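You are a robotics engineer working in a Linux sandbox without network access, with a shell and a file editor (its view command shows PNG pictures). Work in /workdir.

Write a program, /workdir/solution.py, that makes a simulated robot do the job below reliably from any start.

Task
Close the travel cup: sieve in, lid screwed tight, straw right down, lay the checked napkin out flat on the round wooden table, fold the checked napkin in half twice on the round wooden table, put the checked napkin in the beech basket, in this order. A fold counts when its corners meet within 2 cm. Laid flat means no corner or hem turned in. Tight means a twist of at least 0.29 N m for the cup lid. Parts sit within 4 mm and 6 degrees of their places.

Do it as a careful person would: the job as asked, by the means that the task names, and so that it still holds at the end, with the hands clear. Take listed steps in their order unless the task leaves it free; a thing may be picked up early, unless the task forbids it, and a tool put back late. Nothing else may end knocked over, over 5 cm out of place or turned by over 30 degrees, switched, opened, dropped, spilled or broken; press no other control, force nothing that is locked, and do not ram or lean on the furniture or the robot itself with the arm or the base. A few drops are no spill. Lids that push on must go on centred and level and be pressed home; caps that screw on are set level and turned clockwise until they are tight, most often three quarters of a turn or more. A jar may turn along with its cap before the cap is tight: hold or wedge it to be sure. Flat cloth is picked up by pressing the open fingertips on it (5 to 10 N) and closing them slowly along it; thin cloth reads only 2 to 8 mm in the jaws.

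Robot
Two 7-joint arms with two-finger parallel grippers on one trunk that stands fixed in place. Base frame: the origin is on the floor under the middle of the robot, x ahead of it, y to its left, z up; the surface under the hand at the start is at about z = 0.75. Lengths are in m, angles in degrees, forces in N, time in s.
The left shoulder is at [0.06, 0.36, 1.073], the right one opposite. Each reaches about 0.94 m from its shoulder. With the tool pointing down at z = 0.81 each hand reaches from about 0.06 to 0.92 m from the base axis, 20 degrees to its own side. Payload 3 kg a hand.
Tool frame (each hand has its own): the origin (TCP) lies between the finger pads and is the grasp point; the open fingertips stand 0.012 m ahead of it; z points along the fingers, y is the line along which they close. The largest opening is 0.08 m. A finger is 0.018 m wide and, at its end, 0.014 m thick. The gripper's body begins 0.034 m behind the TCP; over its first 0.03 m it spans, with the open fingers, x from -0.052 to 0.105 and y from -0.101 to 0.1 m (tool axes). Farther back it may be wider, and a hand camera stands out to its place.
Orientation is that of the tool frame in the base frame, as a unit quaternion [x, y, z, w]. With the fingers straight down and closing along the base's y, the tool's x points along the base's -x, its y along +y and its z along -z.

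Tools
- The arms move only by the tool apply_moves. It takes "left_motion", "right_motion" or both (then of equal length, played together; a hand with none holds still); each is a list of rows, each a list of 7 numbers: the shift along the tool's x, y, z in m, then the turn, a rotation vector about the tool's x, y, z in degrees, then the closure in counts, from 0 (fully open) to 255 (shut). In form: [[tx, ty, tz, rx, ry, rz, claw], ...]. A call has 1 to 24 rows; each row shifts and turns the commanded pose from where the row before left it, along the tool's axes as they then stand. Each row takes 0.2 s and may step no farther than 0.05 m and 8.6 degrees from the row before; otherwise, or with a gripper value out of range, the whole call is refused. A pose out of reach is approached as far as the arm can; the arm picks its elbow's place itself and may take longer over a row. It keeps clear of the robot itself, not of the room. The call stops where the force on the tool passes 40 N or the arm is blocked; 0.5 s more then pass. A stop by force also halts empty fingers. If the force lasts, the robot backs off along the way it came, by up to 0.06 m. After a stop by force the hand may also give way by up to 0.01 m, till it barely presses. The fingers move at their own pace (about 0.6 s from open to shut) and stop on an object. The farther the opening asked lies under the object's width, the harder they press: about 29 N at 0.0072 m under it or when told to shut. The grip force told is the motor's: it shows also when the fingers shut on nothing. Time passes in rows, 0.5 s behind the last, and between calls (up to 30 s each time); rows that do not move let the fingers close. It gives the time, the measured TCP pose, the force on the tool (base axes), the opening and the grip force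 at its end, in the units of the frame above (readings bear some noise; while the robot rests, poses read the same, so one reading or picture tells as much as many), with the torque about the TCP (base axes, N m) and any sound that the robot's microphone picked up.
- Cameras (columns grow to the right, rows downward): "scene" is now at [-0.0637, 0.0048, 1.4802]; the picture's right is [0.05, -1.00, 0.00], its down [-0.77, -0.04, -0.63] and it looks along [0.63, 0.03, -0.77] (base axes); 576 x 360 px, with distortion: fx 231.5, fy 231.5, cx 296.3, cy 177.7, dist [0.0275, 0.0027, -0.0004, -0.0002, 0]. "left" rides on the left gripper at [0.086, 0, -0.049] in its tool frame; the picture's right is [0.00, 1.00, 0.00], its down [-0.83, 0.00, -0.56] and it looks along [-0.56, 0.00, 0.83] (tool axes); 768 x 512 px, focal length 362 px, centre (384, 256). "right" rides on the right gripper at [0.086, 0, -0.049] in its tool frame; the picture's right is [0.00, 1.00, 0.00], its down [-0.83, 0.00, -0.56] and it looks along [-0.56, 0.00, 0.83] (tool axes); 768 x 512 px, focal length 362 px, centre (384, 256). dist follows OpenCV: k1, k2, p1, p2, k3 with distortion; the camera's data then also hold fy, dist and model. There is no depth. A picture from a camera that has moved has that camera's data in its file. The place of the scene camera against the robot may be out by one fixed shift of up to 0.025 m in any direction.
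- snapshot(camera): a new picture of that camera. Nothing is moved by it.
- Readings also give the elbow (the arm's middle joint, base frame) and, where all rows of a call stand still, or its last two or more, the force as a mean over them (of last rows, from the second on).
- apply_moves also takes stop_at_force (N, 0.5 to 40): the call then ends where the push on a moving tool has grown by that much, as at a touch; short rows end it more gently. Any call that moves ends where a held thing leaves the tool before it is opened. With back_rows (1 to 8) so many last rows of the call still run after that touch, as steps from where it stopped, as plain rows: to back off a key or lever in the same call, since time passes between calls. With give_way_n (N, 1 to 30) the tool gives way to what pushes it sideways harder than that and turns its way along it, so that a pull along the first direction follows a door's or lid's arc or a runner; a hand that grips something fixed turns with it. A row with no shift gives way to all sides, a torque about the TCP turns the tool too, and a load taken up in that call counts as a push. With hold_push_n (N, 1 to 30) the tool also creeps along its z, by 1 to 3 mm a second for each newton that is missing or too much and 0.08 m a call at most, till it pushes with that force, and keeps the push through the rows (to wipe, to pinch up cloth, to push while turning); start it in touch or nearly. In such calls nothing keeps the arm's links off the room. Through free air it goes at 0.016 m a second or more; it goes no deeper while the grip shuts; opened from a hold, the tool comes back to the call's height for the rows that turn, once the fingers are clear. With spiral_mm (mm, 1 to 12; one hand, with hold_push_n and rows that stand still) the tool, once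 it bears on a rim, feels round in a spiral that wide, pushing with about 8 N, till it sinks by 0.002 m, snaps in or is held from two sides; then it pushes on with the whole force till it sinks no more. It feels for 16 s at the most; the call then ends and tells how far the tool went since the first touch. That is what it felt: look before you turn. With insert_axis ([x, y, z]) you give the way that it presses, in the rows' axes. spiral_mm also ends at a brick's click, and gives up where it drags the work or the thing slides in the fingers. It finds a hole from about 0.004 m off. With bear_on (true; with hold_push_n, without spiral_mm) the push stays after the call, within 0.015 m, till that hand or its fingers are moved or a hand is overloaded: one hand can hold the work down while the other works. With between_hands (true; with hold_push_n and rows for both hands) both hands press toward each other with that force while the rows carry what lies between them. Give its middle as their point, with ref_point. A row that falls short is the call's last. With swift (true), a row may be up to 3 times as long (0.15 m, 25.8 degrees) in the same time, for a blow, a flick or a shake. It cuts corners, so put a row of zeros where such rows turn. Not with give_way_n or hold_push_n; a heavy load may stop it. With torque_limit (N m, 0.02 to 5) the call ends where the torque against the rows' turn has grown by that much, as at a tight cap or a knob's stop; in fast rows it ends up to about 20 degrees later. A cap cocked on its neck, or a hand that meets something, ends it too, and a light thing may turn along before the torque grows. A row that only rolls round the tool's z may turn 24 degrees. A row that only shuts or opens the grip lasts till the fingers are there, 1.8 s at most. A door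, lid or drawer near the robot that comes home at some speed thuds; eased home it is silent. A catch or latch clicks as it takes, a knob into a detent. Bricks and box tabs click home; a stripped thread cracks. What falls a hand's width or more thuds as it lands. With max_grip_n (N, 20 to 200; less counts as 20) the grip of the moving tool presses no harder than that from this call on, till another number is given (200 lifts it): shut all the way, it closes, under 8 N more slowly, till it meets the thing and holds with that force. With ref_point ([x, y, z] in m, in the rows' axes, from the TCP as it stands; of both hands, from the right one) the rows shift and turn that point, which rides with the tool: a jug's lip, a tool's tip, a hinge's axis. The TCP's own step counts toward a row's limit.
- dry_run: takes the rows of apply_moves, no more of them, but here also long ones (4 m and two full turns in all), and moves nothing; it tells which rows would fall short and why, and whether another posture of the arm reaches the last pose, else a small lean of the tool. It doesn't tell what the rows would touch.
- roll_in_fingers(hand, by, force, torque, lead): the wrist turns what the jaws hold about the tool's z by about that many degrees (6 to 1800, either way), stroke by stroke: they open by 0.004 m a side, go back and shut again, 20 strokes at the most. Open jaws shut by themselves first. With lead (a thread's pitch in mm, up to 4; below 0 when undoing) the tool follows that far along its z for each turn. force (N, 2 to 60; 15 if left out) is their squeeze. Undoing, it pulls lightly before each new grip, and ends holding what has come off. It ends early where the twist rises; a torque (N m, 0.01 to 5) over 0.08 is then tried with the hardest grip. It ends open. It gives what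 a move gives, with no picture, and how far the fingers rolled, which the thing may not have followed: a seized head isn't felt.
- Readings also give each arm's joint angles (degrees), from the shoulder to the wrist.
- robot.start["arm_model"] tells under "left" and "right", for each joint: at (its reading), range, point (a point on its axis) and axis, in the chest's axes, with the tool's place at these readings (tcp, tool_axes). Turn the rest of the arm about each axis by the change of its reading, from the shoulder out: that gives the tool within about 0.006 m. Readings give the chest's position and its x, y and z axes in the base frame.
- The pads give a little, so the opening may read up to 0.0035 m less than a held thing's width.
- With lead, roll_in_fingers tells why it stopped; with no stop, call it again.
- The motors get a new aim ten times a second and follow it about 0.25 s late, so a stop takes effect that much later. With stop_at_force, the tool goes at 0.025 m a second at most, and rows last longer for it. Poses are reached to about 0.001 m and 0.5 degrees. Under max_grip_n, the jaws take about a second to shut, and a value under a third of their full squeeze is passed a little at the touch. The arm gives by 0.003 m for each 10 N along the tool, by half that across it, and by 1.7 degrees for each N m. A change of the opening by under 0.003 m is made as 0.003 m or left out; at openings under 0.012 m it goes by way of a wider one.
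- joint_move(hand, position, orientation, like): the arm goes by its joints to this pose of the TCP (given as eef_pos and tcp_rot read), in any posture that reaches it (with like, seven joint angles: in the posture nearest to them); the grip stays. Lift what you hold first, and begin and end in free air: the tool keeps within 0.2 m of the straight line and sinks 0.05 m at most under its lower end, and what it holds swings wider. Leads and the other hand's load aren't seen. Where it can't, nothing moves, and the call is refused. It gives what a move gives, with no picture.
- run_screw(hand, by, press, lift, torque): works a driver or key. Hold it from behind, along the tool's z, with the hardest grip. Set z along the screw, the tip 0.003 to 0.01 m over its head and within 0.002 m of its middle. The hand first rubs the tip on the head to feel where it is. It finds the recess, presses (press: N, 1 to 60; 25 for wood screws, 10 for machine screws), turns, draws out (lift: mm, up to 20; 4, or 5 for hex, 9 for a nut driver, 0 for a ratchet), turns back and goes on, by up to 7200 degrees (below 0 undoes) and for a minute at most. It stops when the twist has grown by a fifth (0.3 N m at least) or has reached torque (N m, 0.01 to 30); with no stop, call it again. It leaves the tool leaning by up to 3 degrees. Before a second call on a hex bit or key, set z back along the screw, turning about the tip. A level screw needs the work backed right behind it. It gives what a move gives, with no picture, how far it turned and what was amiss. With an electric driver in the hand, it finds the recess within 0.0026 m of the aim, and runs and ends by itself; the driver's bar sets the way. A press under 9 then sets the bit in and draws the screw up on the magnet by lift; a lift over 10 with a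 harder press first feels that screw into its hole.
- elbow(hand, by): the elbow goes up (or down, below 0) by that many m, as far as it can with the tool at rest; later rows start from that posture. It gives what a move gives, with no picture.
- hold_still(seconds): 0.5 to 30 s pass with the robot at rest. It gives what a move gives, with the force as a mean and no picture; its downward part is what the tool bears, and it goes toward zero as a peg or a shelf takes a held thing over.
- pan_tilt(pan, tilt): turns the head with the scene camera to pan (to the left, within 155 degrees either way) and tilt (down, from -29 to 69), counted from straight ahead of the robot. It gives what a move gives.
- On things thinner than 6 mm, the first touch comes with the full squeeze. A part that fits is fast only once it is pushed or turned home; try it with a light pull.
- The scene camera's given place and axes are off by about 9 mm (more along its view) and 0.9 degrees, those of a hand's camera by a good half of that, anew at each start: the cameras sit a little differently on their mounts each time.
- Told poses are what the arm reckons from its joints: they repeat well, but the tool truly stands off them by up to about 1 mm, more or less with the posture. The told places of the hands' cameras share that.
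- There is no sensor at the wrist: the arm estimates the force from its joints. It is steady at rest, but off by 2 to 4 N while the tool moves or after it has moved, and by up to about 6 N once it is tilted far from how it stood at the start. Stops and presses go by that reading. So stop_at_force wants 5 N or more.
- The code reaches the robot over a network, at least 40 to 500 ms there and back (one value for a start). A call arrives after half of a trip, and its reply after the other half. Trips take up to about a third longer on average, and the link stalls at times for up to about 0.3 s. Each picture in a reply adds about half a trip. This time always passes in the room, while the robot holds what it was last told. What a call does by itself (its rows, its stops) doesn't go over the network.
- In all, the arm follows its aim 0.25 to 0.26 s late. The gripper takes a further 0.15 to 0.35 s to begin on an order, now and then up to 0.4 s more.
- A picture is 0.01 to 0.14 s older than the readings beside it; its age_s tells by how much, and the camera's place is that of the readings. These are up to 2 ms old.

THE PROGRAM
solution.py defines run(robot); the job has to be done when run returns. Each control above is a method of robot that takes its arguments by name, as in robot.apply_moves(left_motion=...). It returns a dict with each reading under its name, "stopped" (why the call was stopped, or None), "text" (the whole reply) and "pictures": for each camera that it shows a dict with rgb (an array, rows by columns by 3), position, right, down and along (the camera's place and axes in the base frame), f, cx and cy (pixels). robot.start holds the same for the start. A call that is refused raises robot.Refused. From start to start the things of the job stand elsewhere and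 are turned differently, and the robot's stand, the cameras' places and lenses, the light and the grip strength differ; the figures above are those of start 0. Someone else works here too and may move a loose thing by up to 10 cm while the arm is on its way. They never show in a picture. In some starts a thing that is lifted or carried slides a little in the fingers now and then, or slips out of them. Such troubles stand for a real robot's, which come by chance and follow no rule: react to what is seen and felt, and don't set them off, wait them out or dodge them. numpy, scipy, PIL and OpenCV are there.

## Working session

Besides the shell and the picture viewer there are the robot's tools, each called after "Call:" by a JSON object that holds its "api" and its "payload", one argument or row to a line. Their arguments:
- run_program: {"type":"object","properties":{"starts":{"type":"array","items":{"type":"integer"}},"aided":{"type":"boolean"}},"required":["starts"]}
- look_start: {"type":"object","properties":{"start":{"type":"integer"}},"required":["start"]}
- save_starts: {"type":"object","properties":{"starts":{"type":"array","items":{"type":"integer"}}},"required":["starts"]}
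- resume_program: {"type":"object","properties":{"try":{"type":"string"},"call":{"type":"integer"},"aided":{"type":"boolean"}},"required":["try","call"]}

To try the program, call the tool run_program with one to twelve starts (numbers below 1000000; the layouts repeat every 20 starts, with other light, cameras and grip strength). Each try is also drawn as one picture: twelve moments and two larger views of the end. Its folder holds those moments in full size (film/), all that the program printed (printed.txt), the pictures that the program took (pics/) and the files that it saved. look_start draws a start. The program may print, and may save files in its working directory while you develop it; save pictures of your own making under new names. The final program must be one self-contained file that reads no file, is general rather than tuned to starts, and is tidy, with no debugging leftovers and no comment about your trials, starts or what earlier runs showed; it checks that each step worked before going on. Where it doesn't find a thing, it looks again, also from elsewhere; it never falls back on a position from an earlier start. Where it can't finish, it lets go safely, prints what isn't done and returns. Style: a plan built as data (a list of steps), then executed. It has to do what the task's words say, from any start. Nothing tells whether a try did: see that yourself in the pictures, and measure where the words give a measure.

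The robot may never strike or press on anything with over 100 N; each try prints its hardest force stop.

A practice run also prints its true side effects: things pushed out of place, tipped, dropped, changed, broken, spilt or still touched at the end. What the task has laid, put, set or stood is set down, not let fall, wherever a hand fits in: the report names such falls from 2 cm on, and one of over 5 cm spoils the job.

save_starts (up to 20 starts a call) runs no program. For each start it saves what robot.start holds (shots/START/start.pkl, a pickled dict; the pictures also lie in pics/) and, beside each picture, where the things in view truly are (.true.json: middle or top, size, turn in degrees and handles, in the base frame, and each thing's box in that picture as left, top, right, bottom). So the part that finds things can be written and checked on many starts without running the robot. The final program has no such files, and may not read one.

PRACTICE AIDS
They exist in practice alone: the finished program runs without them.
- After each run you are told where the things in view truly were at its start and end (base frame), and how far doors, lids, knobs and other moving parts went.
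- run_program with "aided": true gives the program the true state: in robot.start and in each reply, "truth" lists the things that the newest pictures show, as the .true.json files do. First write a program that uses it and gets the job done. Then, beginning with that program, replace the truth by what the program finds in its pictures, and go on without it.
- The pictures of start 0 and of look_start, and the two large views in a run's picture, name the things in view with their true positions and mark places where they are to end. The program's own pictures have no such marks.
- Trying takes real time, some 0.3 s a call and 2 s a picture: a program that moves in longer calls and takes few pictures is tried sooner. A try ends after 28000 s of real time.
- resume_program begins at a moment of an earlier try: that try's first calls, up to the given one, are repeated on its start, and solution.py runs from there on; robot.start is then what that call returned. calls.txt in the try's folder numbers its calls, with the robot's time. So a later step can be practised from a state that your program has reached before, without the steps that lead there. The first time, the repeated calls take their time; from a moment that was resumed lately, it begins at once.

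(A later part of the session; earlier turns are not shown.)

```bash
cd /workdir; cat src/c_things.py src/e_arms.py src/f_scene.py
```

```text
# ---------------------------------------------------------------- the rigid things

TRAY_FLOOR = TABLE + 0.004
TABLE_RADIUS = 0.505
CUP_HEIGHT, SIEVE_HEIGHT, LID_SKIRT, LID_HEIGHT, STRAW_LENGTH = 0.120, 0.039, 0.030, 0.040, 0.190

# The pose of a thing is that of the middle of its rim or top.
SHAPES = {
    "cup": Shape(circles((0.0237, 0.0)), dark),
    "sieve": Shape(circles((0.0193, 0.0)), dark),
    "lid": Shape(circles((0.0305, 0.0), (0.0305, -LID_SKIRT)), yellow, 0.02),
    "straw": Shape(circles((0.0027, 0.0), count=24), dark, 0.03, 0.0004, 60),
    "straw shaft": Shape(circles((0.004, 0.0), (0.004, -0.05), count=24), orange),
    "straw tip": Shape(circles((0.004, 0.0), (0.004, 0.025), count=24), orange),
    "tray": Shape(np.vstack([rectangle(0.202, 0.182, 0.01), rectangle(0.198, 0.178, 0.01) - 0.011 * UP]),
                  grey, 0.03, 0.002),
    "basket": Shape(np.vstack([rectangle(0.232, 0.232, 0.02), rectangle(0.227, 0.227, 0.02) - 0.038 * UP]),
                    pale, 0.015, 0.002),
    "table": Shape(circles((TABLE_RADIUS, 0.0), count=240), light, 0.02, 0.004, 900),
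}
STANDING = {"cup": TRAY_FLOOR + CUP_HEIGHT, "sieve": TRAY_FLOOR + SIEVE_HEIGHT, "lid": TRAY_FLOOR + LID_SKIRT,
            "straw": TRAY_FLOOR + STRAW_LENGTH, "tray": TABLE + 0.011, "basket": TABLE + 0.038, "table": TABLE}
TURNS = {"tray": range(-90, 90, 3), "basket": range(-45, 45, 3)}


def straw_end(views, places, inward):
    """Which of these places is an end of the straw, if it runs from there in the given directions."""
    votes = 0
    for view, run in itertools.product(views, np.r_[-0.022:-0.005:0.004, 0.002:0.03:0.005, 0.03:0.14:0.015]):
        pixels = view.pixels(places + run * inward)
        votes = votes + np.sign(run) * view.shows(pixels) * np.clip(view.read(orange, pixels), 0, 0.1)
    return places[np.unravel_index(votes.argmax(), votes.shape)]


def find(views, name, near, reach, z=None):
    """The fit of a thing that stands upright within `reach` of a place, with its top at z."""
    shape, centre = SHAPES[name], at(near, STANDING[name] if z is None else z)
    if name == "straw":
        centre, reach = straw_end(views, grid(centre, reach, 0.002), -UP), 0.016
    pose = match(views, shape, centre, reach, TURNS.get(name, (0,)))
    reaches = (3, 2) if name == "straw" else (8, 4, 2)
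    return fit(views, shape, pose, [0.005, 0.005, 0, 0, 0, 3 * (name in TURNS)], reaches)


def trace(views, name, place, tilt=0.0):
    """The fit of a thing that should be close to a place; its size in the pictures tells its distance."""
    return fit(views, SHAPES[name], np.r_[place, 0, 0, 0], [0.003, 0.003, 0.004, tilt, tilt, 0], (16, 8, 4, 2))


def blob(view, colour, level, z):
    """Where the biggest patch of a colour lies within the arms' reach, if there is one."""
    ground = grid(at((0.6, 0.0), z), 0.7, 0.005)
    pixels = view.pixels(ground)
    patch = view.shows(pixels) & (view.read(colour, pixels) > level) & (length(ground[..., :2]) < 1.0)
    labels, count = ndimage.label(ndimage.binary_dilation(patch, iterations=3))
    sizes = ndimage.sum(patch, labels, range(1, count + 1))
    return ground[patch & (labels == 1 + sizes.argmax())].mean(0) if count and sizes.max() > 20 else None


# ---------------------------------------------------------------- the arms
#
# A waypoint is a dict. "to" and "z" give the grasp point and "by" shifts it; "azimuth" is the direction in which
# the hand's camera stands out and "turn" changes it; "lean" is the level vector, in degrees, toward which the
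# fingers lean from straight down; "jaws" is the opening; "rows" is the least number of rows to take.

SHOULDER = {"left": np.array([0.06, 0.36, 1.073]), "right": np.array([0.06, -0.36, 1.073])}
MID_AZIMUTH = {"left": 100.0, "right": 240.0}
CAMERA_PLACE, CAMERA_TILT = np.array([0.086, 0.0, -0.049]), 34.2
OPEN, LEVEL = 0.08, np.zeros(3)
LEANS = sorted(range(-35, 66), key=abs)
PARK = {"left": dict(to=(0.42, 0.30, 1.08), azimuth=110, lean=LEVEL, jaws=OPEN),
        "right": dict(to=(0.50, -0.55, 1.08), azimuth=200, lean=LEVEL, jaws=OPEN)}
# Joint angles of the right arm: its elbow up as usual, out of the left arm's way, and inward for work at the table's edge.
ELBOW_UP, ELBOW_OUT = [0, 0, 0, 135, 0, 55, -90], [-85, 40, 55, 145, -80, 40, -41]
ELBOW_IN = [5, 20, -50, 148, 90, 65, -72]


def tool_axes(azimuth, lean):
    upright = np.stack([unit(azimuth), unit(azimuth - 90), -UP], 1)
    return cv2.Rodrigues(np.radians([lean[1], -lean[0], 0.0]))[0] @ upright


def hand_boxes(jaws):
    """The hand as boxes in the tool's axes, each with its least and greatest x, y and z; the last four are fingers."""
    y = jaws / 2
    return np.array([[-.031, .031, -.102, .102, -.11, -.034], [-.053, 0, -.019, .019, -.085, -.043],
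                     [.068, .106, -.016, .016, -.075, -.034], [0, .08, -.008, .008, -.10, -.05],
                     [-.046, .046, -.02, .02, -.3, -.1], [-.036, .036, -.036, .036, -.3, -.1],
                     [-.02, .02, -.046, .046, -.3, -.1],
                     [-.01, .01, y, y + .015, -.01, .012], [-.012, .012, y, y + .026, -.034, -.008],
                     [-.01, .01, -y - .015, -y, -.01, .012], [-.012, .012, -y - .026, -y, -.034, -.008]])


def clearance(points, pose):
    """How near the hand at a full waypoint comes to any of the points, up to 3 cm; below zero inside it."""
    local = (points - pose["to"]) @ tool_axes(pose["azimuth"], pose["lean"])
    local = local[((local > (-0.085, -0.135, -0.33)) & (local < (0.14, 0.135, 0.045))).all(1), None]
    boxes = hand_boxes(pose.get("jaws", OPEN))
    return box_distance(np.maximum(boxes[:, 0::2] - local, local - boxes[:, 1::2])).min(initial=0.03)


def spare_reach(hand, pose):
    """How far the wrist at a full waypoint stays from the far and the near end of the arm's reach."""
    fingers = tool_axes(pose["azimuth"], pose["lean"])[:, 2]
    wrist = pose["to"] - 0.207 * fingers - SHOULDER[hand]
    along = wrist @ fingers
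    stretch = np.hypot(along, np.sqrt(max(wrist @ wrist - along ** 2, 0)) - 0.088)
    return min(0.719 - stretch, stretch - 0.215)


def reaching(hand, place, azimuth, toward=None, spare=0.008, lean=LEVEL):
    """The waypoint at a place with the least further lean, along `toward`, that leaves the arm reach to spare."""
    toward = normed(at(place - SHOULDER[hand])) if toward is None else toward
    best = (-np.inf, None)
    for angle in LEANS:
        pose = dict(to=place, azimuth=azimuth, lean=lean + angle * toward)
        best = max(best, (spare_reach(hand, pose), pose), key=lambda pair: pair[0])
        if best[0] >= spare:
            break
    return best[1]


def within_reach(hand, pose):
    """The waypoint, shifted level toward or away from the shoulder if the arm would not get there."""
    outward = normed(at(pose["to"] - SHOULDER[hand]))
    poses = [dict(pose, to=pose["to"] + 0.01 * shift * outward) for shift in sorted(range(-30, 20), key=abs)]
    return next((shifted for shifted in poses if spare_reach(hand, shifted) > 0.02), pose)


def looking_at(target, distance, azimuth, lean=0.0, above=12.0):
    """The waypoint from which the hand's camera sees the target that many degrees above its picture's middle."""
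    angle = np.radians(CAMERA_TILT - above)
    sight = CAMERA_PLACE + distance * np.array([-np.sin(angle), 0, np.cos(angle)])
    lean = lean * unit(azimuth)
    return dict(to=target - tool_axes(azimuth, lean) @ sight, azimuth=azimuth, lean=lean)


class Arms:
    """Leads the hands through waypoints and keeps track of what they were last told."""

    def __init__(self, robot):
        self.robot, self.state = robot, robot.start
        self.aim = {hand: self.measured(hand) for hand in HANDS}

    def place(self, hand):
        return np.array(self.state[hand + "_eef_pos"])

    def axes(self, hand):
        return Rotation.from_quat(self.state[hand + "_tcp_rot"]).as_matrix()

    def width(self, hand):
        return self.state[hand + "_width"]

    def measured(self, hand):
        """The hand's state as a vector: place, azimuth, lean and opening."""
        camera, _, fingers = self.axes(hand).T
        lean = normed(fingers[:2]) * np.degrees(np.arctan2(length(fingers[:2]), -fingers[2]))
        azimuth = heading(Rotation.from_rotvec([-lean[1], lean[0], 0], degrees=True).apply(camera))
        return np.r_[self.place(hand), wrap(azimuth, MID_AZIMUTH[hand]), lean, self.width(hand)]

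    def bodies(self, hand):
        """The corners of the hand's boxes, where they now are."""
        corners = [list(itertools.product(*box.reshape(3, 2))) for box in hand_boxes(self.width(hand))]
        return self.place(hand) + np.array(corners) @ self.axes(hand).T

    @staticmethod
    def waypoint(aim):
        return dict(to=aim[:3], azimuth=aim[3], lean=at(aim[4:6]), jaws=aim[6])

    @staticmethod
    def advanced(hand, before, way):
        """The aim at a waypoint; the hand leans further where the arm would not get there otherwise."""
        aim = before.copy()
        to = way.get("to", ())
        aim[:len(to)] = to
        aim[2] = way.get("z", aim[2])
        aim[:3] += way.get("by", 0)
        aim[3] = wrap(way.get("azimuth", aim[3]), MID_AZIMUTH[hand]) + way.get("turn", 0)
        aim[4:6] = way.get("lean", aim[4:6])[:2]
        aim[6] = way.get("jaws", aim[6])
        if length((aim - before)[:3]) > 0.005:
            aim[4:6] = reaching(hand, aim[:3], aim[3], spare=0.001, lean=at(aim[4:6]))["lean"][:2]
        return aim

    def paths(self, ways, step=0.04, turn=8):
        """The aims, row by row, that take the hands through their waypoints together."""
        paths = {hand: [self.aim[hand]] for hand in ways}
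        for stage in itertools.zip_longest(*ways.values(), fillvalue={}):
            goals = [self.advanced(hand, paths[hand][-1], way) for hand, way in zip(ways, stage)]
            changes = np.array([goal - paths[hand][-1] for hand, goal in zip(ways, goals)])
            rows = max(max(way.get("rows", 1) for way in stage), length(changes[:, :3]).max() / step,
                       (np.abs(changes[:, 3]) + length(changes[:, 4:6])).max() / turn)
            for hand, goal in zip(ways, goals):
                paths[hand] += list(np.linspace(paths[hand][-1], goal, int(np.ceil(rows - 1e-6)) + 1)[1:])
        return paths

    @staticmethod
    def row(before, after):
        axes = tool_axes(before[3], before[4:6])
        turn = Rotation.from_matrix(axes.T @ tool_axes(after[3], after[4:6])).as_rotvec(degrees=True)
        return np.r_[axes.T @ (after - before)[:3], turn].tolist() + [round(255 * (1 - np.clip(after[6] / OPEN, 0, 1)))]

    def aim_after(self, hand, path, push):
        """What the hand is told once a call along this path has ended."""
        now, stop, aim = self.measured(hand), self.state["stopped"], path[-1].copy()
        if stop:
            row = re.search(r"row (\d+)", stop)
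            last = min(int(row.group(1)), len(path) - 1) if row else len(path) - 1
            aim, step = path[last].copy(), path[last] - path[last - 1]
            if "row's line" in stop and step[:3].any():
                aim[:6] += step[:6] * ((now - aim)[:3] @ step[:3]) / (step[:3] @ step[:3])
            else:
                aim[:6] = now[:6]
        elif push:
            fingers = tool_axes(aim[3], aim[4:6])[:, 2]
            aim[:3] += fingers * ((now - aim)[:3] @ fingers + 0.0003 * push)
        elif length(self.state[hand + "_force"]) < 8:
            for part, tolerance in ((slice(0, 3), 0.0016), (slice(3, 6), 1.0)):
                if np.abs(now - aim)[part].max() > tolerance:
                    aim[part] = now[part]
        return aim

    def feel(self, ways, step=0.04, turn=8, **options):
        """Move the hands, each through its list of waypoints; returns why they were stopped, or None."""
        return self.follow(self.paths(ways, step, turn), **options)

    def follow(self, paths, **options):
        for first in range(0, max(map(len, paths.values())) - 1, 24):
            parts = {hand: path[first:first + 25] for hand, path in paths.items()}
            motions = {hand + "_motion": list(map(self.row, part, part[1:])) for hand, part in parts.items()}
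            self.state = self.robot.apply_moves(**motions, **options)
            for hand, part in parts.items():
                self.aim[hand] = self.aim_after(hand, part, options.get("hold_push_n"))
            if self.state["stopped"]:
                return self.state["stopped"]
        return None

    def press(self, ways, push, step=0.04, turn=8, **options):
        """As `feel`, bearing down with that force all the way, and going on from wherever a jolt ends the move."""
        paths, weights = self.paths(ways, step, turn), np.array([1, 1, 0, 0.002, 0.002, 0.002, 1])
        for _ in range(5):
            if not self.follow(paths, hold_push_n=push, **options):
                return
            done = min(length((np.array(path[:-1]) - self.aim[hand]) * weights).argmin() for hand, path in paths.items())
            for hand, path in paths.items():
                rise = (self.aim[hand] - path[done]) * (weights == 0)
                paths[hand] = [self.aim[hand]] + [aim + rise for aim in path[done + 1:]]
        raise Failed("the fingers keep catching on the cloth")

    def move(self, ways, step=0.04, turn=8, **options):
        """As `feel`, for moves that have to arrive."""
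        goals = {hand: path[-1] for hand, path in self.paths(ways, step, turn).items()}
        stop = self.feel(ways, step, turn, **options)
        if stop:
            raise Failed("a move was stopped: " + stop.split(";")[0])
        for hand, goal in goals.items():
            if length((self.place(hand) - goal[:3])[:2 if "hold_push_n" in options else 3]) > 0.012:
                raise Failed(f"the {hand} hand fell short of its place")

    def swing(self, hand, like, waypoint=None):
        """Bring an arm into the posture nearest to these joint angles, with its hand at a waypoint or where it is."""
        aim = self.aim[hand] = self.advanced(hand, self.aim[hand], waypoint or {})
        orientation = Rotation.from_matrix(tool_axes(aim[3], aim[4:6])).as_quat()
        try:
            self.state = self.robot.joint_move(hand=hand, position=aim[:3].tolist(), orientation=orientation.tolist(),
                                               like=like)
        finally:
            aim[:6] = self.measured(hand)[:6]

    def go(self, hand, *way, **options):
        self.move({hand: way}, **options)

    def each(self, hands, *way, **options):
        """Move several hands through the same waypoints."""
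        self.move({hand: way for hand in hands}, **options)


# ---------------------------------------------------------------- the scene

class Scene:
    """What the robot knows of the things on the table, and how it gets about between them and looks at them."""

    def __init__(self, arms):
        self.arms = arms
        self.mounts = {hand: np.zeros(6) for hand in HANDS}
        self.poses = {}
        self.in_cup = ["cup"]
        self.napkin_place = None

    def place(self, name):
        return self.poses[name][:3].copy()

    def view(self, hand):
        picture = self.arms.robot.snapshot(camera=hand)["pictures"][hand]
        return View(picture, self.mounts[hand], self.arms.bodies(hand)[-4:])

    def view_from(self, hand, waypoint):
        self.travel(hand, within_reach(hand, waypoint), dict(rows=2))
        return self.view(hand)

    def bodies(self):
        """The rigid things as convex bodies."""
        solids = {"cup": circles((0.031, 0.02), (0.028, -CUP_HEIGHT), count=18),
                  "sieve": circles((0.027, 0.0), (0.027, -SIEVE_HEIGHT), count=18),
                  "lid": circles((0.008, LID_HEIGHT - LID_SKIRT), (0.031, 0.0), (0.031, -LID_SKIRT), count=18),
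                  "straw": circles((0.004, 0.0), (0.004, -STRAW_LENGTH), count=4),
                  "block": circles((0.018, 0.0), (0.018, -0.04), count=8),
                  "tray": SHAPES["tray"].points * [1.01, 1.01, 1],
                  "basket": SHAPES["basket"].points * [1.015, 1.015, 1]}
        return {name: placed(solid, self.poses[name]) for name, solid in solids.items() if name in self.poses}

    def obstacles(self, *but):
        """Points spread over the rigid things, leaving out those named."""
        points = [np.array([[0.0, 0.0, -1.0]])]
        for name, body in self.bodies().items():
            if name in TURNS and name not in but:
                rim = body[body[:, 2] > body[:, 2].max() - 0.001]
                points.append(hull(rim, rim[:, :2], 80)[0])
            elif name not in but:
                ring = len(body) // (3 if name == "lid" else 2)
                levels = int(np.ptp(body[:, 2]) / 0.012) + 2
                top, bottom = body[-2 * ring:-ring], body[-ring:]
                points += [body, *np.linspace(top, bottom, levels), *np.linspace(top, top.mean(0), 3)]
        return np.vstack(points)

    def free(self, points, overhang=0.0):
        """How far the points of the table's top lie from the tray, the basket and the table's edge."""
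        gaps = [TABLE_RADIUS - 0.012 + overhang - length((points - self.place("table"))[..., :2])]
        for name in ("tray", "basket"):
            pose, half = self.poses[name], SHAPES[name].points[:, :2].max(0)
            beyond = np.abs((points - pose[:3]) @ np.stack([unit(pose[5]), unit(pose[5] + 90)], 1)) - half + 0.01
            gaps.append(box_distance(beyond) - 0.01)
        return np.min(gaps, 0)

    def travel(self, hand, waypoint, *then, **options):
        """Take an empty hand to a waypoint: up as far as the things in the way ask, across, and down."""
        arms = self.arms
        other = arms.bodies(HANDS[hand == "left"]).reshape(-1, 3)
        points, start = np.vstack([self.obstacles(), other]), arms.aim[hand]
        goal = arms.waypoint(arms.advanced(hand, start, waypoint))
        for height in (0.84, 0.90, 0.98, 1.05):
            way = [dict(z=max(start[2], height)), dict(goal, z=max(goal["to"][2], height))]
            across = [aim for aim in arms.paths({hand: way}, 0.02, 5)[hand] if aim[2] > min(way[0]["z"], way[1]["z"]) - 1e-6]
            if min(clearance(points, arms.waypoint(aim)) for aim in across) > 0.02:
                break
        arms.go(hand, *way, goal, *then, **options)

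    def first_glance(self):
        """Rough places of the cup and the napkin from the head's camera."""
        for attempt, pan in enumerate((None, 0, -30, 30)):
            if attempt:
                self.arms.move({hand: [dict(PARK[hand], to=(0.4, 0.5 * SIDE[hand], 1.15))] for hand in HANDS})
                self.arms.state = self.arms.robot.pan_tilt(pan=pan, tilt=50)
            view = View(self.arms.robot.snapshot(camera="scene")["pictures"]["scene"])
            cup, napkin = blob(view, teal, 0.06, TABLE + 0.06), blob(view, green, 0.05, TABLE + 0.015)
            if cup is not None and napkin is not None:
                return cup, napkin
        raise Failed("the cup or the napkin is not to be seen")

    def calibrated_views(self, hand, sights):
        """Look from all these places and learn from the pictures how the hand's camera sits."""
        self.mounts[hand] = np.zeros(6)
        views = [self.view_from(hand, dict(sight, jaws=OPEN)) for sight in sights]
        pads = self.arms.place(hand) + PAD_PLACES @ self.arms.axes(hand).T
        self.mounts[hand], features = calibrate(views[::-1], pads)
        if features < 100:
            raise Failed(f"the {hand} camera finds too little to go by")
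        return [View(view.picture, self.mounts[hand], view.fingers) for view in views]

    def survey(self):
        cup, napkin = self.first_glance()
        cup, napkin, between = at(cup, TABLE + 0.05), at(napkin, TABLE), at(0.7 * cup + 0.3 * napkin, TABLE + 0.04)
        self.napkin_place, self.poses = napkin, {}
        self.travel("left", PARK["left"])
        views = self.calibrated_views("right", [
            looking_at(between, 0.32, 120), looking_at(cup, 0.31, 190, -15), looking_at(between, 0.36, 200, 20),
            looking_at(cup, 0.32, 270), looking_at(between, 0.33, 345, -10), looking_at(napkin, 0.36, 300),
            looking_at(napkin + (0.05, -0.08, 0), 0.42, 180, 24)])
        self.travel("right", PARK["right"])
        self.calibrated_views("left", [
            looking_at(cup, 0.33, 170, 0), looking_at(cup, 0.31, 125, -25), looking_at(cup, 0.32, 90, -10),
            looking_at(cup, 0.38, 55, -15), looking_at(cup + (0, 0.06, 0), 0.33, 10, -5)])
        self.travel("left", PARK["left"])
        for name in STANDING:
            found = find(views, name, *((napkin, 0.5) if name in ("basket", "table") else (cup, 0.2)))
            if found.support.max() >= 0.55:
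                self.note(name, found.pose)

    def is_known(self):
        return all(name in self.poses for name in STANDING)

    def note(self, name, pose):
        """Record where a thing is, and with it whatever it holds or is held by."""
        self.poses[name] = pose
        if name in self.in_cup:
            for part in self.in_cup:
                self.poses[part][:2] = pose[:2]
        elif name == "straw":
            self.poses["block"] = np.r_[at(pose, TRAY_FLOOR + 0.04), 0, 0, 0]

    def refind(self, views, name, reach=0.12, needed=0.55):
        """Bring a thing's pose up to date; returns whether the views show it."""
        found = find(views, name, self.place(name), reach, self.place(name)[2])
        if found.support.min() >= needed:
            self.note(name, found.pose)
        return found.support.min() >= needed

    def watch(self, view, name):
        """Look for a thing anew if the view shows its place and it no longer stands there."""
        pose, shape = self.poses[name], SHAPES[name]
        if view.shows(view.pixels(placed(shape.points, pose))).mean() > 0.6:
            if fit([view], shape, pose, [0.001, 0.001, 0, 0, 0, 0.3], (3, 2)).support[0] < 0.4:
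                self.refind([view], name, needed=0.8)
```

```bash
cd /workdir; cat src/g_cup.py src/y_plan.py src/z_practice.py
```

```text
# ---------------------------------------------------------------- the cup's steps

# How far under its top a part is gripped, the opening before and the width after, the force, and the azimuth liked.
Grip = namedtuple("Grip", "depth opening width force azimuth")
GRIPS = {"sieve": Grip(-0.003, 0.07, 0.045, 20, 320), "lid": Grip(0.005, OPEN, 0.060, 200, 335),
         "straw": Grip(0.019, 0.04, 0.0074, 20, 270)}
SEATED = {"sieve": TRAY_FLOOR + 0.135, "lid": TRAY_FLOOR + 0.142, "straw": TRAY_FLOOR + 0.194}
CUP_WIDTH, CUP_WAIST, THREAD_PITCH = 0.052, TRAY_FLOOR + 0.064, 0.004
TIGHT = 0.5  # N m; what the task asks and the readings' error on top


class CupWork:
    """Puts the cup together with the right hand; the left one holds it against the turning and watches the straw."""

    def __init__(self, arms, scene):
        self.arms, self.scene = arms, scene
        self.held, self.taken_from, self.side, self.twist = None, None, None, 0.0

    # -- picking up

    def grasp(self, name):
        """The waypoint for gripping a part that keeps the hand clearest of the other things."""
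        grip, obstacles = GRIPS[name], self.scene.obstacles(name, *(["block"] if name == "straw" else []))
        place = self.scene.place(name) - grip.depth * UP

        best = (-np.inf, None)
        for lean, azimuth in itertools.product((0, -12, 12), range(105, 380, 5)):
            pose = reaching("right", place + 0.05 * UP, azimuth, spare=0.004, lean=lean * unit(azimuth))
            pose.update(to=place, jaws=grip.opening)
            room = min(clearance(obstacles, dict(pose, to=place + z * UP)) for z in np.arange(0, 0.2, 0.025))
            worth = min(room, 0.008) - 1e-5 * abs(azimuth - grip.azimuth) - 3e-4 * abs(lean)
            best = max(best, (worth, pose), key=lambda pair: pair[0])
        return best[1]

    def search(self, name):
        """Look for a part from farther off and from other sides."""
        for distance, azimuth, lean in ((0.30, 190, 0), (0.34, 280, 0), (0.45, 160, 20)):
            view = self.scene.view_from("right", looking_at(self.scene.place(name), distance, azimuth, lean))
            if self.scene.refind([view], name, 0.16):
                return
        raise Failed(f"the {name} is not to be seen standing")

    def hover(self, name):
        """Bring the open right hand over a part and see just where it stands."""
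        scene = self.scene
        for _ in range(4):
            before = scene.place(name)
            view = scene.view_from("right", dict(self.grasp(name), z=max(0.96, before[2] + 0.04)))
            if not scene.refind([view], name):
                self.search(name)
            elif length(scene.place(name) - before) < 0.012:
                for other in {"sieve", "lid", scene.in_cup[-1]} - {name, *scene.in_cup[:-1]}:
                    scene.refind([view], other, needed=0.85)
                return
        raise Failed(f"the {name} does not stay in one place")

    def expect(self, name):
        """Make sure that a part still stands where it was last seen."""
        view, place = self.scene.view("right"), self.scene.place(name)
        if name == "straw" and not view.shows(view.pixels(place)):
            found = trace([view], "straw shaft", place)
        else:
            found = find([view], name, place, 0.01, place[2])
        if found.support[0] < 0.5 or length((found.pose[:3] - place)[:2]) > 0.006:
            raise Failed(f"the {name} has moved")

    def holds(self, name):
        return abs(self.arms.width("right") - GRIPS[name].width) < 0.003

    def pick(self, name):
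        arms = self.arms
        self.hover(name)
        grasp = self.grasp(name)
        self.scene.travel("right", dict(grasp, z=self.scene.place(name)[2] + 0.025), dict(rows=2))
        self.expect(name)
        arms.go("right", grasp, dict(rows=2), stop_at_force=7)
        self.expect(name)
        arms.go("right", dict(jaws=0), max_grip_n=GRIPS[name].force)
        if not self.holds(name):
            raise Failed(f"the {name} does not sit right in the jaws")
        self.held, self.taken_from = name, grasp
        self.carry(dict(by=0.045 * UP), step=0.015)

    def carry(self, *way, **options):
        self.arms.go("right", *way, dict(rows=2), **options)
        if not self.holds(self.held):
            raise Failed(f"the {self.held} has slipped out")

    def lower(self, z, force=7):
        """Lower the right hand gently toward a height; returns whether it touched on the way."""
        stop = self.arms.feel({"right": [dict(z=z)]}, step=0.01, stop_at_force=force)
        if not self.holds(self.held):
            raise Failed(f"the {self.held} has slipped out")
        return bool(stop)

    def release(self):
        self.arms.go("right", dict(jaws=GRIPS[self.held].opening))
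        self.held = None
        self.arms.go("right", dict(z=max(0.97, self.arms.aim["right"][2] + 0.06)), dict(rows=2))

    # -- the sieve and the lid

    def seat(self, name):
        """Set a part on top of the cup."""
        arms, scene, base = self.arms, self.scene, self.scene.in_cup[-1]
        self.pick(name)
        aside = -0.06 * unit(self.taken_from["azimuth"])
        height, touches = 1.0, 0
        for _ in range(6):
            self.carry(dict(z=height), dict(to=at(scene.place(base) + aside, height)))
            view = scene.view("right")
            part, support = trace([view], name, arms.place("right") + GRIPS[name].depth * UP, 1.5)
            if support[0] < 0.55:
                break
            if length(part[3:5]) > 3.5:
                self.carry(dict(lean=arms.aim["right"][4:6] + (part[4], -part[3])))
                continue
            if not scene.refind([view], base, 0.15):
                height = 1.1
                continue
            hang = arms.place("right") - part[:3] + 0.0012 * (touches > 0) * unit(120 * touches)
            seat, height, touches = at(scene.place(base), SEATED[name]) + hang, 1.0, touches + 1
            self.carry(dict(to=seat + 0.06 * UP), dict(to=seat + 0.036 * UP))
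            if self.lower(seat[2] - 0.012) and arms.place("right")[2] < seat[2] + 0.007:
                scene.poses[name][:3] = seat - hang
                return self.release()
        raise Failed(f"the {name} does not go onto the cup")

    def is_seated(self, name):
        scene = self.scene
        if not scene.refind([view := scene.view("right")], name):
            return False
        found = trace([view], name, scene.place(name), 1.5)
        if length(found.pose[3:5]) > 5 or length((found.pose[:3] - scene.place("cup"))[:2]) > 0.008:
            return False
        scene.in_cup.append(name)
        return True

    def from_side(self, back, z=CUP_WAIST):
        """The waypoint of the left hand, lying level and facing the cup, that far back from it."""
        return dict(to=at(self.scene.place("cup") - back * unit(self.side), z), azimuth=self.side,
                    lean=90 * unit(self.side))

    def side_door(self):
        """The waypoint by which the left hand gets into and out of lying level."""
        return dict(to=at(self.scene.place("cup") + (-0.14, 0.26, 0), 1.0), azimuth=60, lean=85 * unit(60), jaws=OPEN)

    def hold_cup(self):
        """Take the cup by its waist with the left hand, while the right one watches it from above."""
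        arms, obstacles = self.arms, self.scene.obstacles("tray", *self.scene.in_cup)
        self.hover("lid")
        entering, room = self.side is None, {}
        for self.side in (-10, -25, -40, -55):
            room[self.side] = min(0.01, *(clearance(obstacles, self.from_side(back)) for back in (0, 0.04, 0.08)))
        self.side = max(room, key=room.get)
        arms.go("right", dict(to=at(self.scene.place("lid"), 0.96), azimuth=self.side + 360))
        arms.go("left", *[self.side_door()] * entering, self.from_side(0.15, 0.9))
        for back, options in ((0.11, {}), (0.06, {}), (0.0, dict(stop_at_force=7))):
            self.expect("lid")
            arms.go("left", self.from_side(back), **options)
        self.expect("lid")
        arms.go("left", dict(jaws=0), max_grip_n=200)
        if abs(arms.width("left") - CUP_WIDTH) > 0.004:
            raise Failed("the cup does not sit right in the jaws")
        self.scene.refind([self.scene.view("right")], "lid", 0.02)

    def leave_cup(self):
        """Open the left hand and draw it back to where it sees the lid's spout."""
        if self.side is not None and self.arms.place("left")[2] < 0.88:
            self.arms.go("left", dict(jaws=OPEN))
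            self.arms.go("left", dict(by=-0.08 * unit(self.side)), step=0.012)
            self.arms.go("left", dict(by=-0.06 * unit(self.side), z=0.935))

    def park_left(self):
        if self.side is not None:
            self.arms.go("left", dict(self.side_door(), z=1.02), PARK["left"])
            self.side = None

    def tighten(self):
        """Turn on by small steps and take the twist from both hands at rest; returns whether it is enough."""
        for _ in range(7):
            self.arms.feel({"right": [dict(turn=-0.7), dict(rows=3)]})
            self.twist = abs(self.arms.state["right_ft_torque"][2] - self.arms.state["left_ft_torque"][2]) / 2
            if self.twist >= TIGHT:
                return True
        return False

    def screw_lid(self):
        arms, stroke, self.twist = self.arms, 60, 0.0
        self.hold_cup()
        place, drop = self.scene.place("lid") - GRIPS["lid"].depth * UP, THREAD_PITCH * stroke / 360 * UP
        for turned in range(10):
            arms.go("right", dict(azimuth=self.side + 390, lean=LEVEL, jaws=OPEN))
            arms.go("right", dict(to=place - min(turned, 4) * drop))
            arms.go("right", dict(jaws=0), max_grip_n=200)
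            stop = arms.feel({"right": [dict(turn=-stroke, by=-drop)]}, turn=3, torque_limit=0.4)
            tight = stop and self.tighten()
            arms.go("right", dict(jaws=OPEN))
            if tight:
                break
        arms.go("right", dict(z=0.98))
        self.leave_cup()
        self.scene.poses["lid"][2] = SEATED["lid"] - 0.003

    def is_lid_tight(self):
        return self.twist >= TIGHT and self.scene.refind([self.scene.view("right")], "lid")

    # -- the straw

    def straw_tip(self, near):
        """Where the held straw's tip is, from both cameras, each set right by how it sees the lid."""
        scene, views = self.scene, {hand: self.scene.view(hand) for hand in HANDS}
        before = scene.place("lid")
        if not scene.refind([views["right"]], "lid"):
            raise Failed("the cup is not to be seen")
        if length(scene.place("lid") - before) > 0.012:
            return None
        for view in views.values():
            view.position = view.position + scene.place("lid") - trace([view], "lid", scene.place("lid")).pose[:3]
        places = np.vstack([grid(near + z * UP, 0.03, 0.0015) for z in np.arange(-0.014, 0.009, 0.002)])
        tip = straw_end(views.values(), places, normed(self.arms.place("right") - places))
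        found = fit(views.values(), SHAPES["straw tip"], np.r_[tip, 0, 0, 0], [0.003, 0.003, 0.003, 1, 1, 0])
        if found.support.min() < 0.5:
            raise Failed("the straw's tip is not to be seen")
        return found.pose[:3]

    def aim_straw(self, hang, gap):
        """Bring the straw upright with its tip that far over the spout; returns the way from the tip to the hand."""
        arms = self.arms
        for corrections in range(6):
            spout = self.scene.place("lid") + (LID_HEIGHT - LID_SKIRT) * UP
            if not corrections or tip is None:
                arms.move({"left": [self.from_side(0.14, 0.935), dict(rows=2)],
                           "right": [dict(to=spout + gap * UP + hang), dict(rows=2)]})
            tip = self.straw_tip(arms.place("right") - hang)
            if tip is None:
                continue
            hang, miss = arms.place("right") - tip, at(self.scene.place("lid"), spout[2] + gap) - tip
            if length(hang[:2]) > 0.007:
                self.carry(dict(lean=arms.aim["right"][4:6] + np.degrees(hang[:2] / hang[2]), by=miss - at(hang)))
                hang = length(hang) * UP
            elif length(miss[:2]) > 0.0007 + 0.0002 * corrections:
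                self.carry(dict(by=miss))
            else:
                return hang
        raise Failed("the straw cannot be brought over the spout")

    def insert_straw(self):
        arms, scene, gap = self.arms, self.scene, 0.024
        self.pick("straw")
        hang, away = (STRAW_LENGTH - GRIPS["straw"].depth) * UP, at(scene.place("straw") - scene.place("lid"))
        spout = scene.place("lid")[2] + LID_HEIGHT - LID_SKIRT
        self.carry(dict(to=at(scene.place("lid") + 0.07 * normed(away), spout + gap) + hang), step=0.025)
        for _ in range(4):
            hang = self.aim_straw(hang, gap)
            bottom = SEATED["straw"] - STRAW_LENGTH + hang[2]
            if not self.lower(spout - 0.012 + hang[2], 5):
                self.expect("lid")
                if self.lower(bottom - 0.012, 8) and arms.place("right")[2] < bottom + 0.006:
                    scene.poses["straw"][:3] = at(scene.place("lid"), SEATED["straw"])
                    return self.release()
            self.carry(dict(z=spout + gap + hang[2]), step=0.015)
        raise Failed("the straw does not go down")

    def is_straw_down(self):
        found = find([self.scene.view("right")], "straw", self.scene.place("lid"), 0.03, SEATED["straw"])
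        if found.support[0] < 0.6 or length((found.pose[:3] - self.scene.place("lid"))[:2]) > 0.005:
            return False
        self.scene.in_cup.append("straw")
        self.park_left()
        return True

    def let_go(self):
        """Put a held part back where it came from and clear the hands."""
        arms, high = self.arms, 1.1 if self.held == "straw" else 1.0
        if self.held and self.holds(self.held):
            home = dict(self.taken_from, jaws=0)
            arms.go("right", dict(z=high), dict(home, to=at(home["to"], high)), dict(home, by=0.05 * UP))
            arms.feel({"right": [dict(home, by=-0.003 * UP)]}, stop_at_force=7)
        self.held = None
        arms.feel({"right": [dict(jaws=OPEN), dict(rows=3), dict(z=max(arms.aim["right"][2], 0.98))]})
        self.leave_cup()


# ---------------------------------------------------------------- the plan

# A step that `spoils` may undo the one before it when it fails; the plan then goes back as far as is needed.
Step = namedtuple("Step", "name do check let_go tries spoils", defaults=(False,))


def make_plan(scene, cup, napkin):
    return [
        Step("find the things", scene.survey, scene.is_known, lambda: None, 3),
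        Step("put the sieve in", partial(cup.seat, "sieve"), partial(cup.is_seated, "sieve"), cup.let_go, 6),
        Step("set the lid on", partial(cup.seat, "lid"), partial(cup.is_seated, "lid"), cup.let_go, 6),
        Step("screw the lid tight", cup.screw_lid, cup.is_lid_tight, cup.let_go, 5),
        Step("put the straw right down", cup.insert_straw, cup.is_straw_down, cup.let_go, 6),
        Step("lay the napkin out flat", napkin.flatten, napkin.is_flat, napkin.let_go, 6),
        Step("fold the napkin once", napkin.fold_once, napkin.is_folded_once, napkin.let_go, 3, True),
        Step("fold the napkin twice", napkin.fold_twice, napkin.is_folded_twice, napkin.let_go, 3, True),
        Step("put the napkin in the basket", napkin.stow, napkin.is_stowed, napkin.let_go, 3),
    ]


def execute(plan, troubles):
    """Work through the plan; returns the names of the steps that are not done."""
    def still_holds(step):
        with suppress(*troubles):
            return step.check()

    failures, index = Counter(), 0
    while index < len(plan):
        step = plan[index]
        try:
            step.do()
            if not step.check():
                raise Failed("it does not look right")
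            index += 1
        except troubles as trouble:
            print(f"Could not {step.name}: {trouble}")
            with suppress(*troubles):
                step.let_go()
            failures[step.name] += 1
            if failures[step.name] == step.tries:
                break
            while plan[index].spoils and not still_holds(plan[index - 1]):
                index -= 1
    return [step.name for step in plan[index:]]


def run(robot):
    arms = Arms(robot)
    scene = Scene(arms)
    undone = execute(make_plan(scene, CupWork(arms, scene), NapkinWork(arms, scene)), (Failed, robot.Refused))
    print("Not done: " + "; ".join(undone) if undone else "The job is done.")

# ================= practice only =================
import json, pickle, sys, traceback, builtins, time, os
IDS={0.5548: 0, 0.4359: 1, 0.5278: 2, 0.5493: 3, 0.6294: 4, 0.6533: 5, 0.5137: 6, 0.5022: 7, 0.591: 8, 0.509: 9, 0.5123: 10, 0.4705: 11, 0.6115: 12, 0.5555: 13, 0.5399: 14, 0.5135: 15, 0.5473: 16, 0.5563: 17, 0.5921: 18, 0.606: 19}
SHIFT={**dict.fromkeys((0,2,3,6,8,14,16),(0,0)),1:(.05,.1),7:(.05,.1),4:(0,.05),11:(0,.05),5:(.05,-.05),**dict.fromkeys((9,12,13,17,18,19),(.05,.05)),10:(-.1,.1),15:(.1,0)}
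def log(*a):
    with open('log.txt','a') as f: builtins.print(*a,file=f)
def say(*a): log('SAY',*a)
def mm(v): return str(np.round(np.array(v,float)*1000).astype(int).tolist()).replace(' ','')
def spread(T): return int(round(1000*max(np.linalg.norm(a-c) for a in T for c in T)))
class Spy:
    def __init__(s,robot,sid,calls=0):
        s.r=robot; s.start=robot.start; s.Refused=robot.Refused; s.n=calls; s.O=np.r_[SHIFT[sid],0]; s.things={}; s.last=robot.start; s.T=None; s.cup=True
    def where(s):
        return '<'.join([f.name for f in traceback.extract_stack()[::-1] if f.name not in('where','call','snapshot','feel','follow','press','move','go','each','view','view_from','<dictcomp>','carry','do','check','execute','<listcomp>','<lambda>','run','practise','<module>')][:3])
    def snapshot(s,camera):
        r=s.r.snapshot(camera=camera); s.n+=1; w=s.where()
        for x in r.get('truth',[]): s.things[x['name'].split()[-1]]=x
        x=next((x for x in r.get('truth',[]) if x['name']=='checked napkin'),None)
        if x: s.T=np.array(x['own_corners'])-s.O
        cupwork=[f"{k}{mm(np.array(y['centre'])-s.O)}"+(f"t{y['tilt']}" if y['tilt'] else '') for y in r.get('truth',[]) if (k:=y['name'].split()[-1]) in('cup','sieve','lid','straw')] if s.cup else []
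        log(f'#{s.n} PIC {camera} {w}',*(cupwork if s.cup else (mm(s.T),x['lies_open'],x['top_z']) if x else ()))
        with open('snaps.jsonl','a') as f: f.write(json.dumps(dict(cam=camera,tag=w,call=s.n,truth=r.get('truth',[]),t=s.last['time'],pos=list(map(float,r['pictures'][camera]['position'])),**{k:s.last[k] for k in s.last if k.endswith(('eef_pos','tcp_rot','width'))}),default=lambda a:np.array(a).tolist())+'\n')
        return r
    def __getattr__(s,name):
        def call(**k):
            L=s.last=getattr(s.r,name)(**k); s.n+=1
            out=[f"{h[0]}{mm(L[h+'_eef_pos']-s.O)} F{np.round(L[h+'_force']).astype(int).tolist()} T{L[h+'_ft_torque'][2]} w{L[h+'_width']} g{L[h+'_grasp_force']:.0f} q{np.round(L[h+'_joint angles']).astype(int).tolist()}".replace(', ',',') for h in HANDS if h+'_motion' in k or k.get('hand')==h]
            extra=[l[:200] for l in L['text'].split('\n') if not l.startswith(('left_','right_','left joints','right joints','time','chest','head','truth','stop'))]
            log(f"#{s.n} t{L['time']:.0f} {s.where()}",*out,(L['stopped'] or '').split('; the commanded')[0][:160],*extra)
            return L
        return call
def report(spy,name):
    T=spy.T; x=spy.things.get('napkin')
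    if T is None: return
    if 'flat' in name: say('FLAT',x['lies_open'],mm(T.mean(0)[:2]))
    if 'once' in name or 'first' in name: say('F1',mm([(T[3]-T[0])[:2],(T[2]-T[1])[:2]]))
    if 'twice' in name or 'second' in name or 'basket' in name: say('IN' if 'basket' in name else 'F2',spread(T),mm(T-T[3])[1:-9],x['top_z'],mm(T[3][:2]))
def practise(robot,tweak=None,resume=None,lenient=True,skip=()):
    """tweak(plan,spy,arms,scene,cup,napkin,sid) -> plan; resume: state file"""
    global print
    st=pickle.load(open(resume,'rb')) if resume else None
    sid=st['sid'] if st else IDS.get(robot.start['left_eef_pos'][0],0)
    spy=Spy(robot,sid,st['n'] if st else 0); arms=Arms(spy); scene=Scene(arms); napkin=NapkinWork(arms,scene); cup=CupWork(arms,scene); print=say
    if st:
        arms.aim=st['aim']; scene.__dict__.update(st['scene']); napkin.__dict__.update(st['napkin']); cup.__dict__.update(st['cup'])
    plan=[s for s in make_plan(scene,cup,napkin) if not any(k in s.name for k in skip)]
    if tweak: plan=tweak(plan,spy,arms,scene,cup,napkin,sid)
    keep=lambda o:{k:v for k,v in o.__dict__.items() if k not in('arms','scene','seen') and not k.isupper() and not callable(v)}
    def wrapped(step):
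        cloth='napkin' in step.name; key=next((k for k in('sieve','tight','lid','straw','flat','once','twice','first','second','even','basket') if k in step.name),step.name.split()[0])
        def do():
            pickle.dump(dict(sid=sid,n=spy.n,aim=arms.aim,scene=keep(scene),napkin=keep(napkin),cup=keep(cup)),open(f"state_{key}_{spy.n}.pkl",'wb')); log('STEP',step.name,spy.n); spy.cup=not cloth
            try: step.do()
            except Failed: log(traceback.format_exc(-4)); raise
        def check():
            ok=step.check(); report(spy,step.name)
            if key=='tight': say('twist',round(cup.twist,2))
            if not ok and cloth and lenient: say('CHECK SAYS NO')
            return ok or (cloth and lenient)
        return step._replace(do=do,check=check,tries=(1 if cloth else 3) if lenient else step.tries)
    hems=Napkin.hems
    def spied(self,*a):
        h=hems(self,*a); log('HEMS',mm([x.short for x in h]),round(float(self.top_corner(*a)[1]),2)); return h
    Napkin.hems=spied
    say(sid)
    for part in ([[s for s in plan if ('napkin' in s.name)==c] for c in(False,True)] if lenient else [plan]):
        try: say('undone',len(execute([wrapped(s) for s in part],(Failed,robot.Refused))),'t',round(spy.last['time'])); cup.park_left()
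        except Exception as e: log(traceback.format_exc()); say('CRASH',repr(e)[:100])
```

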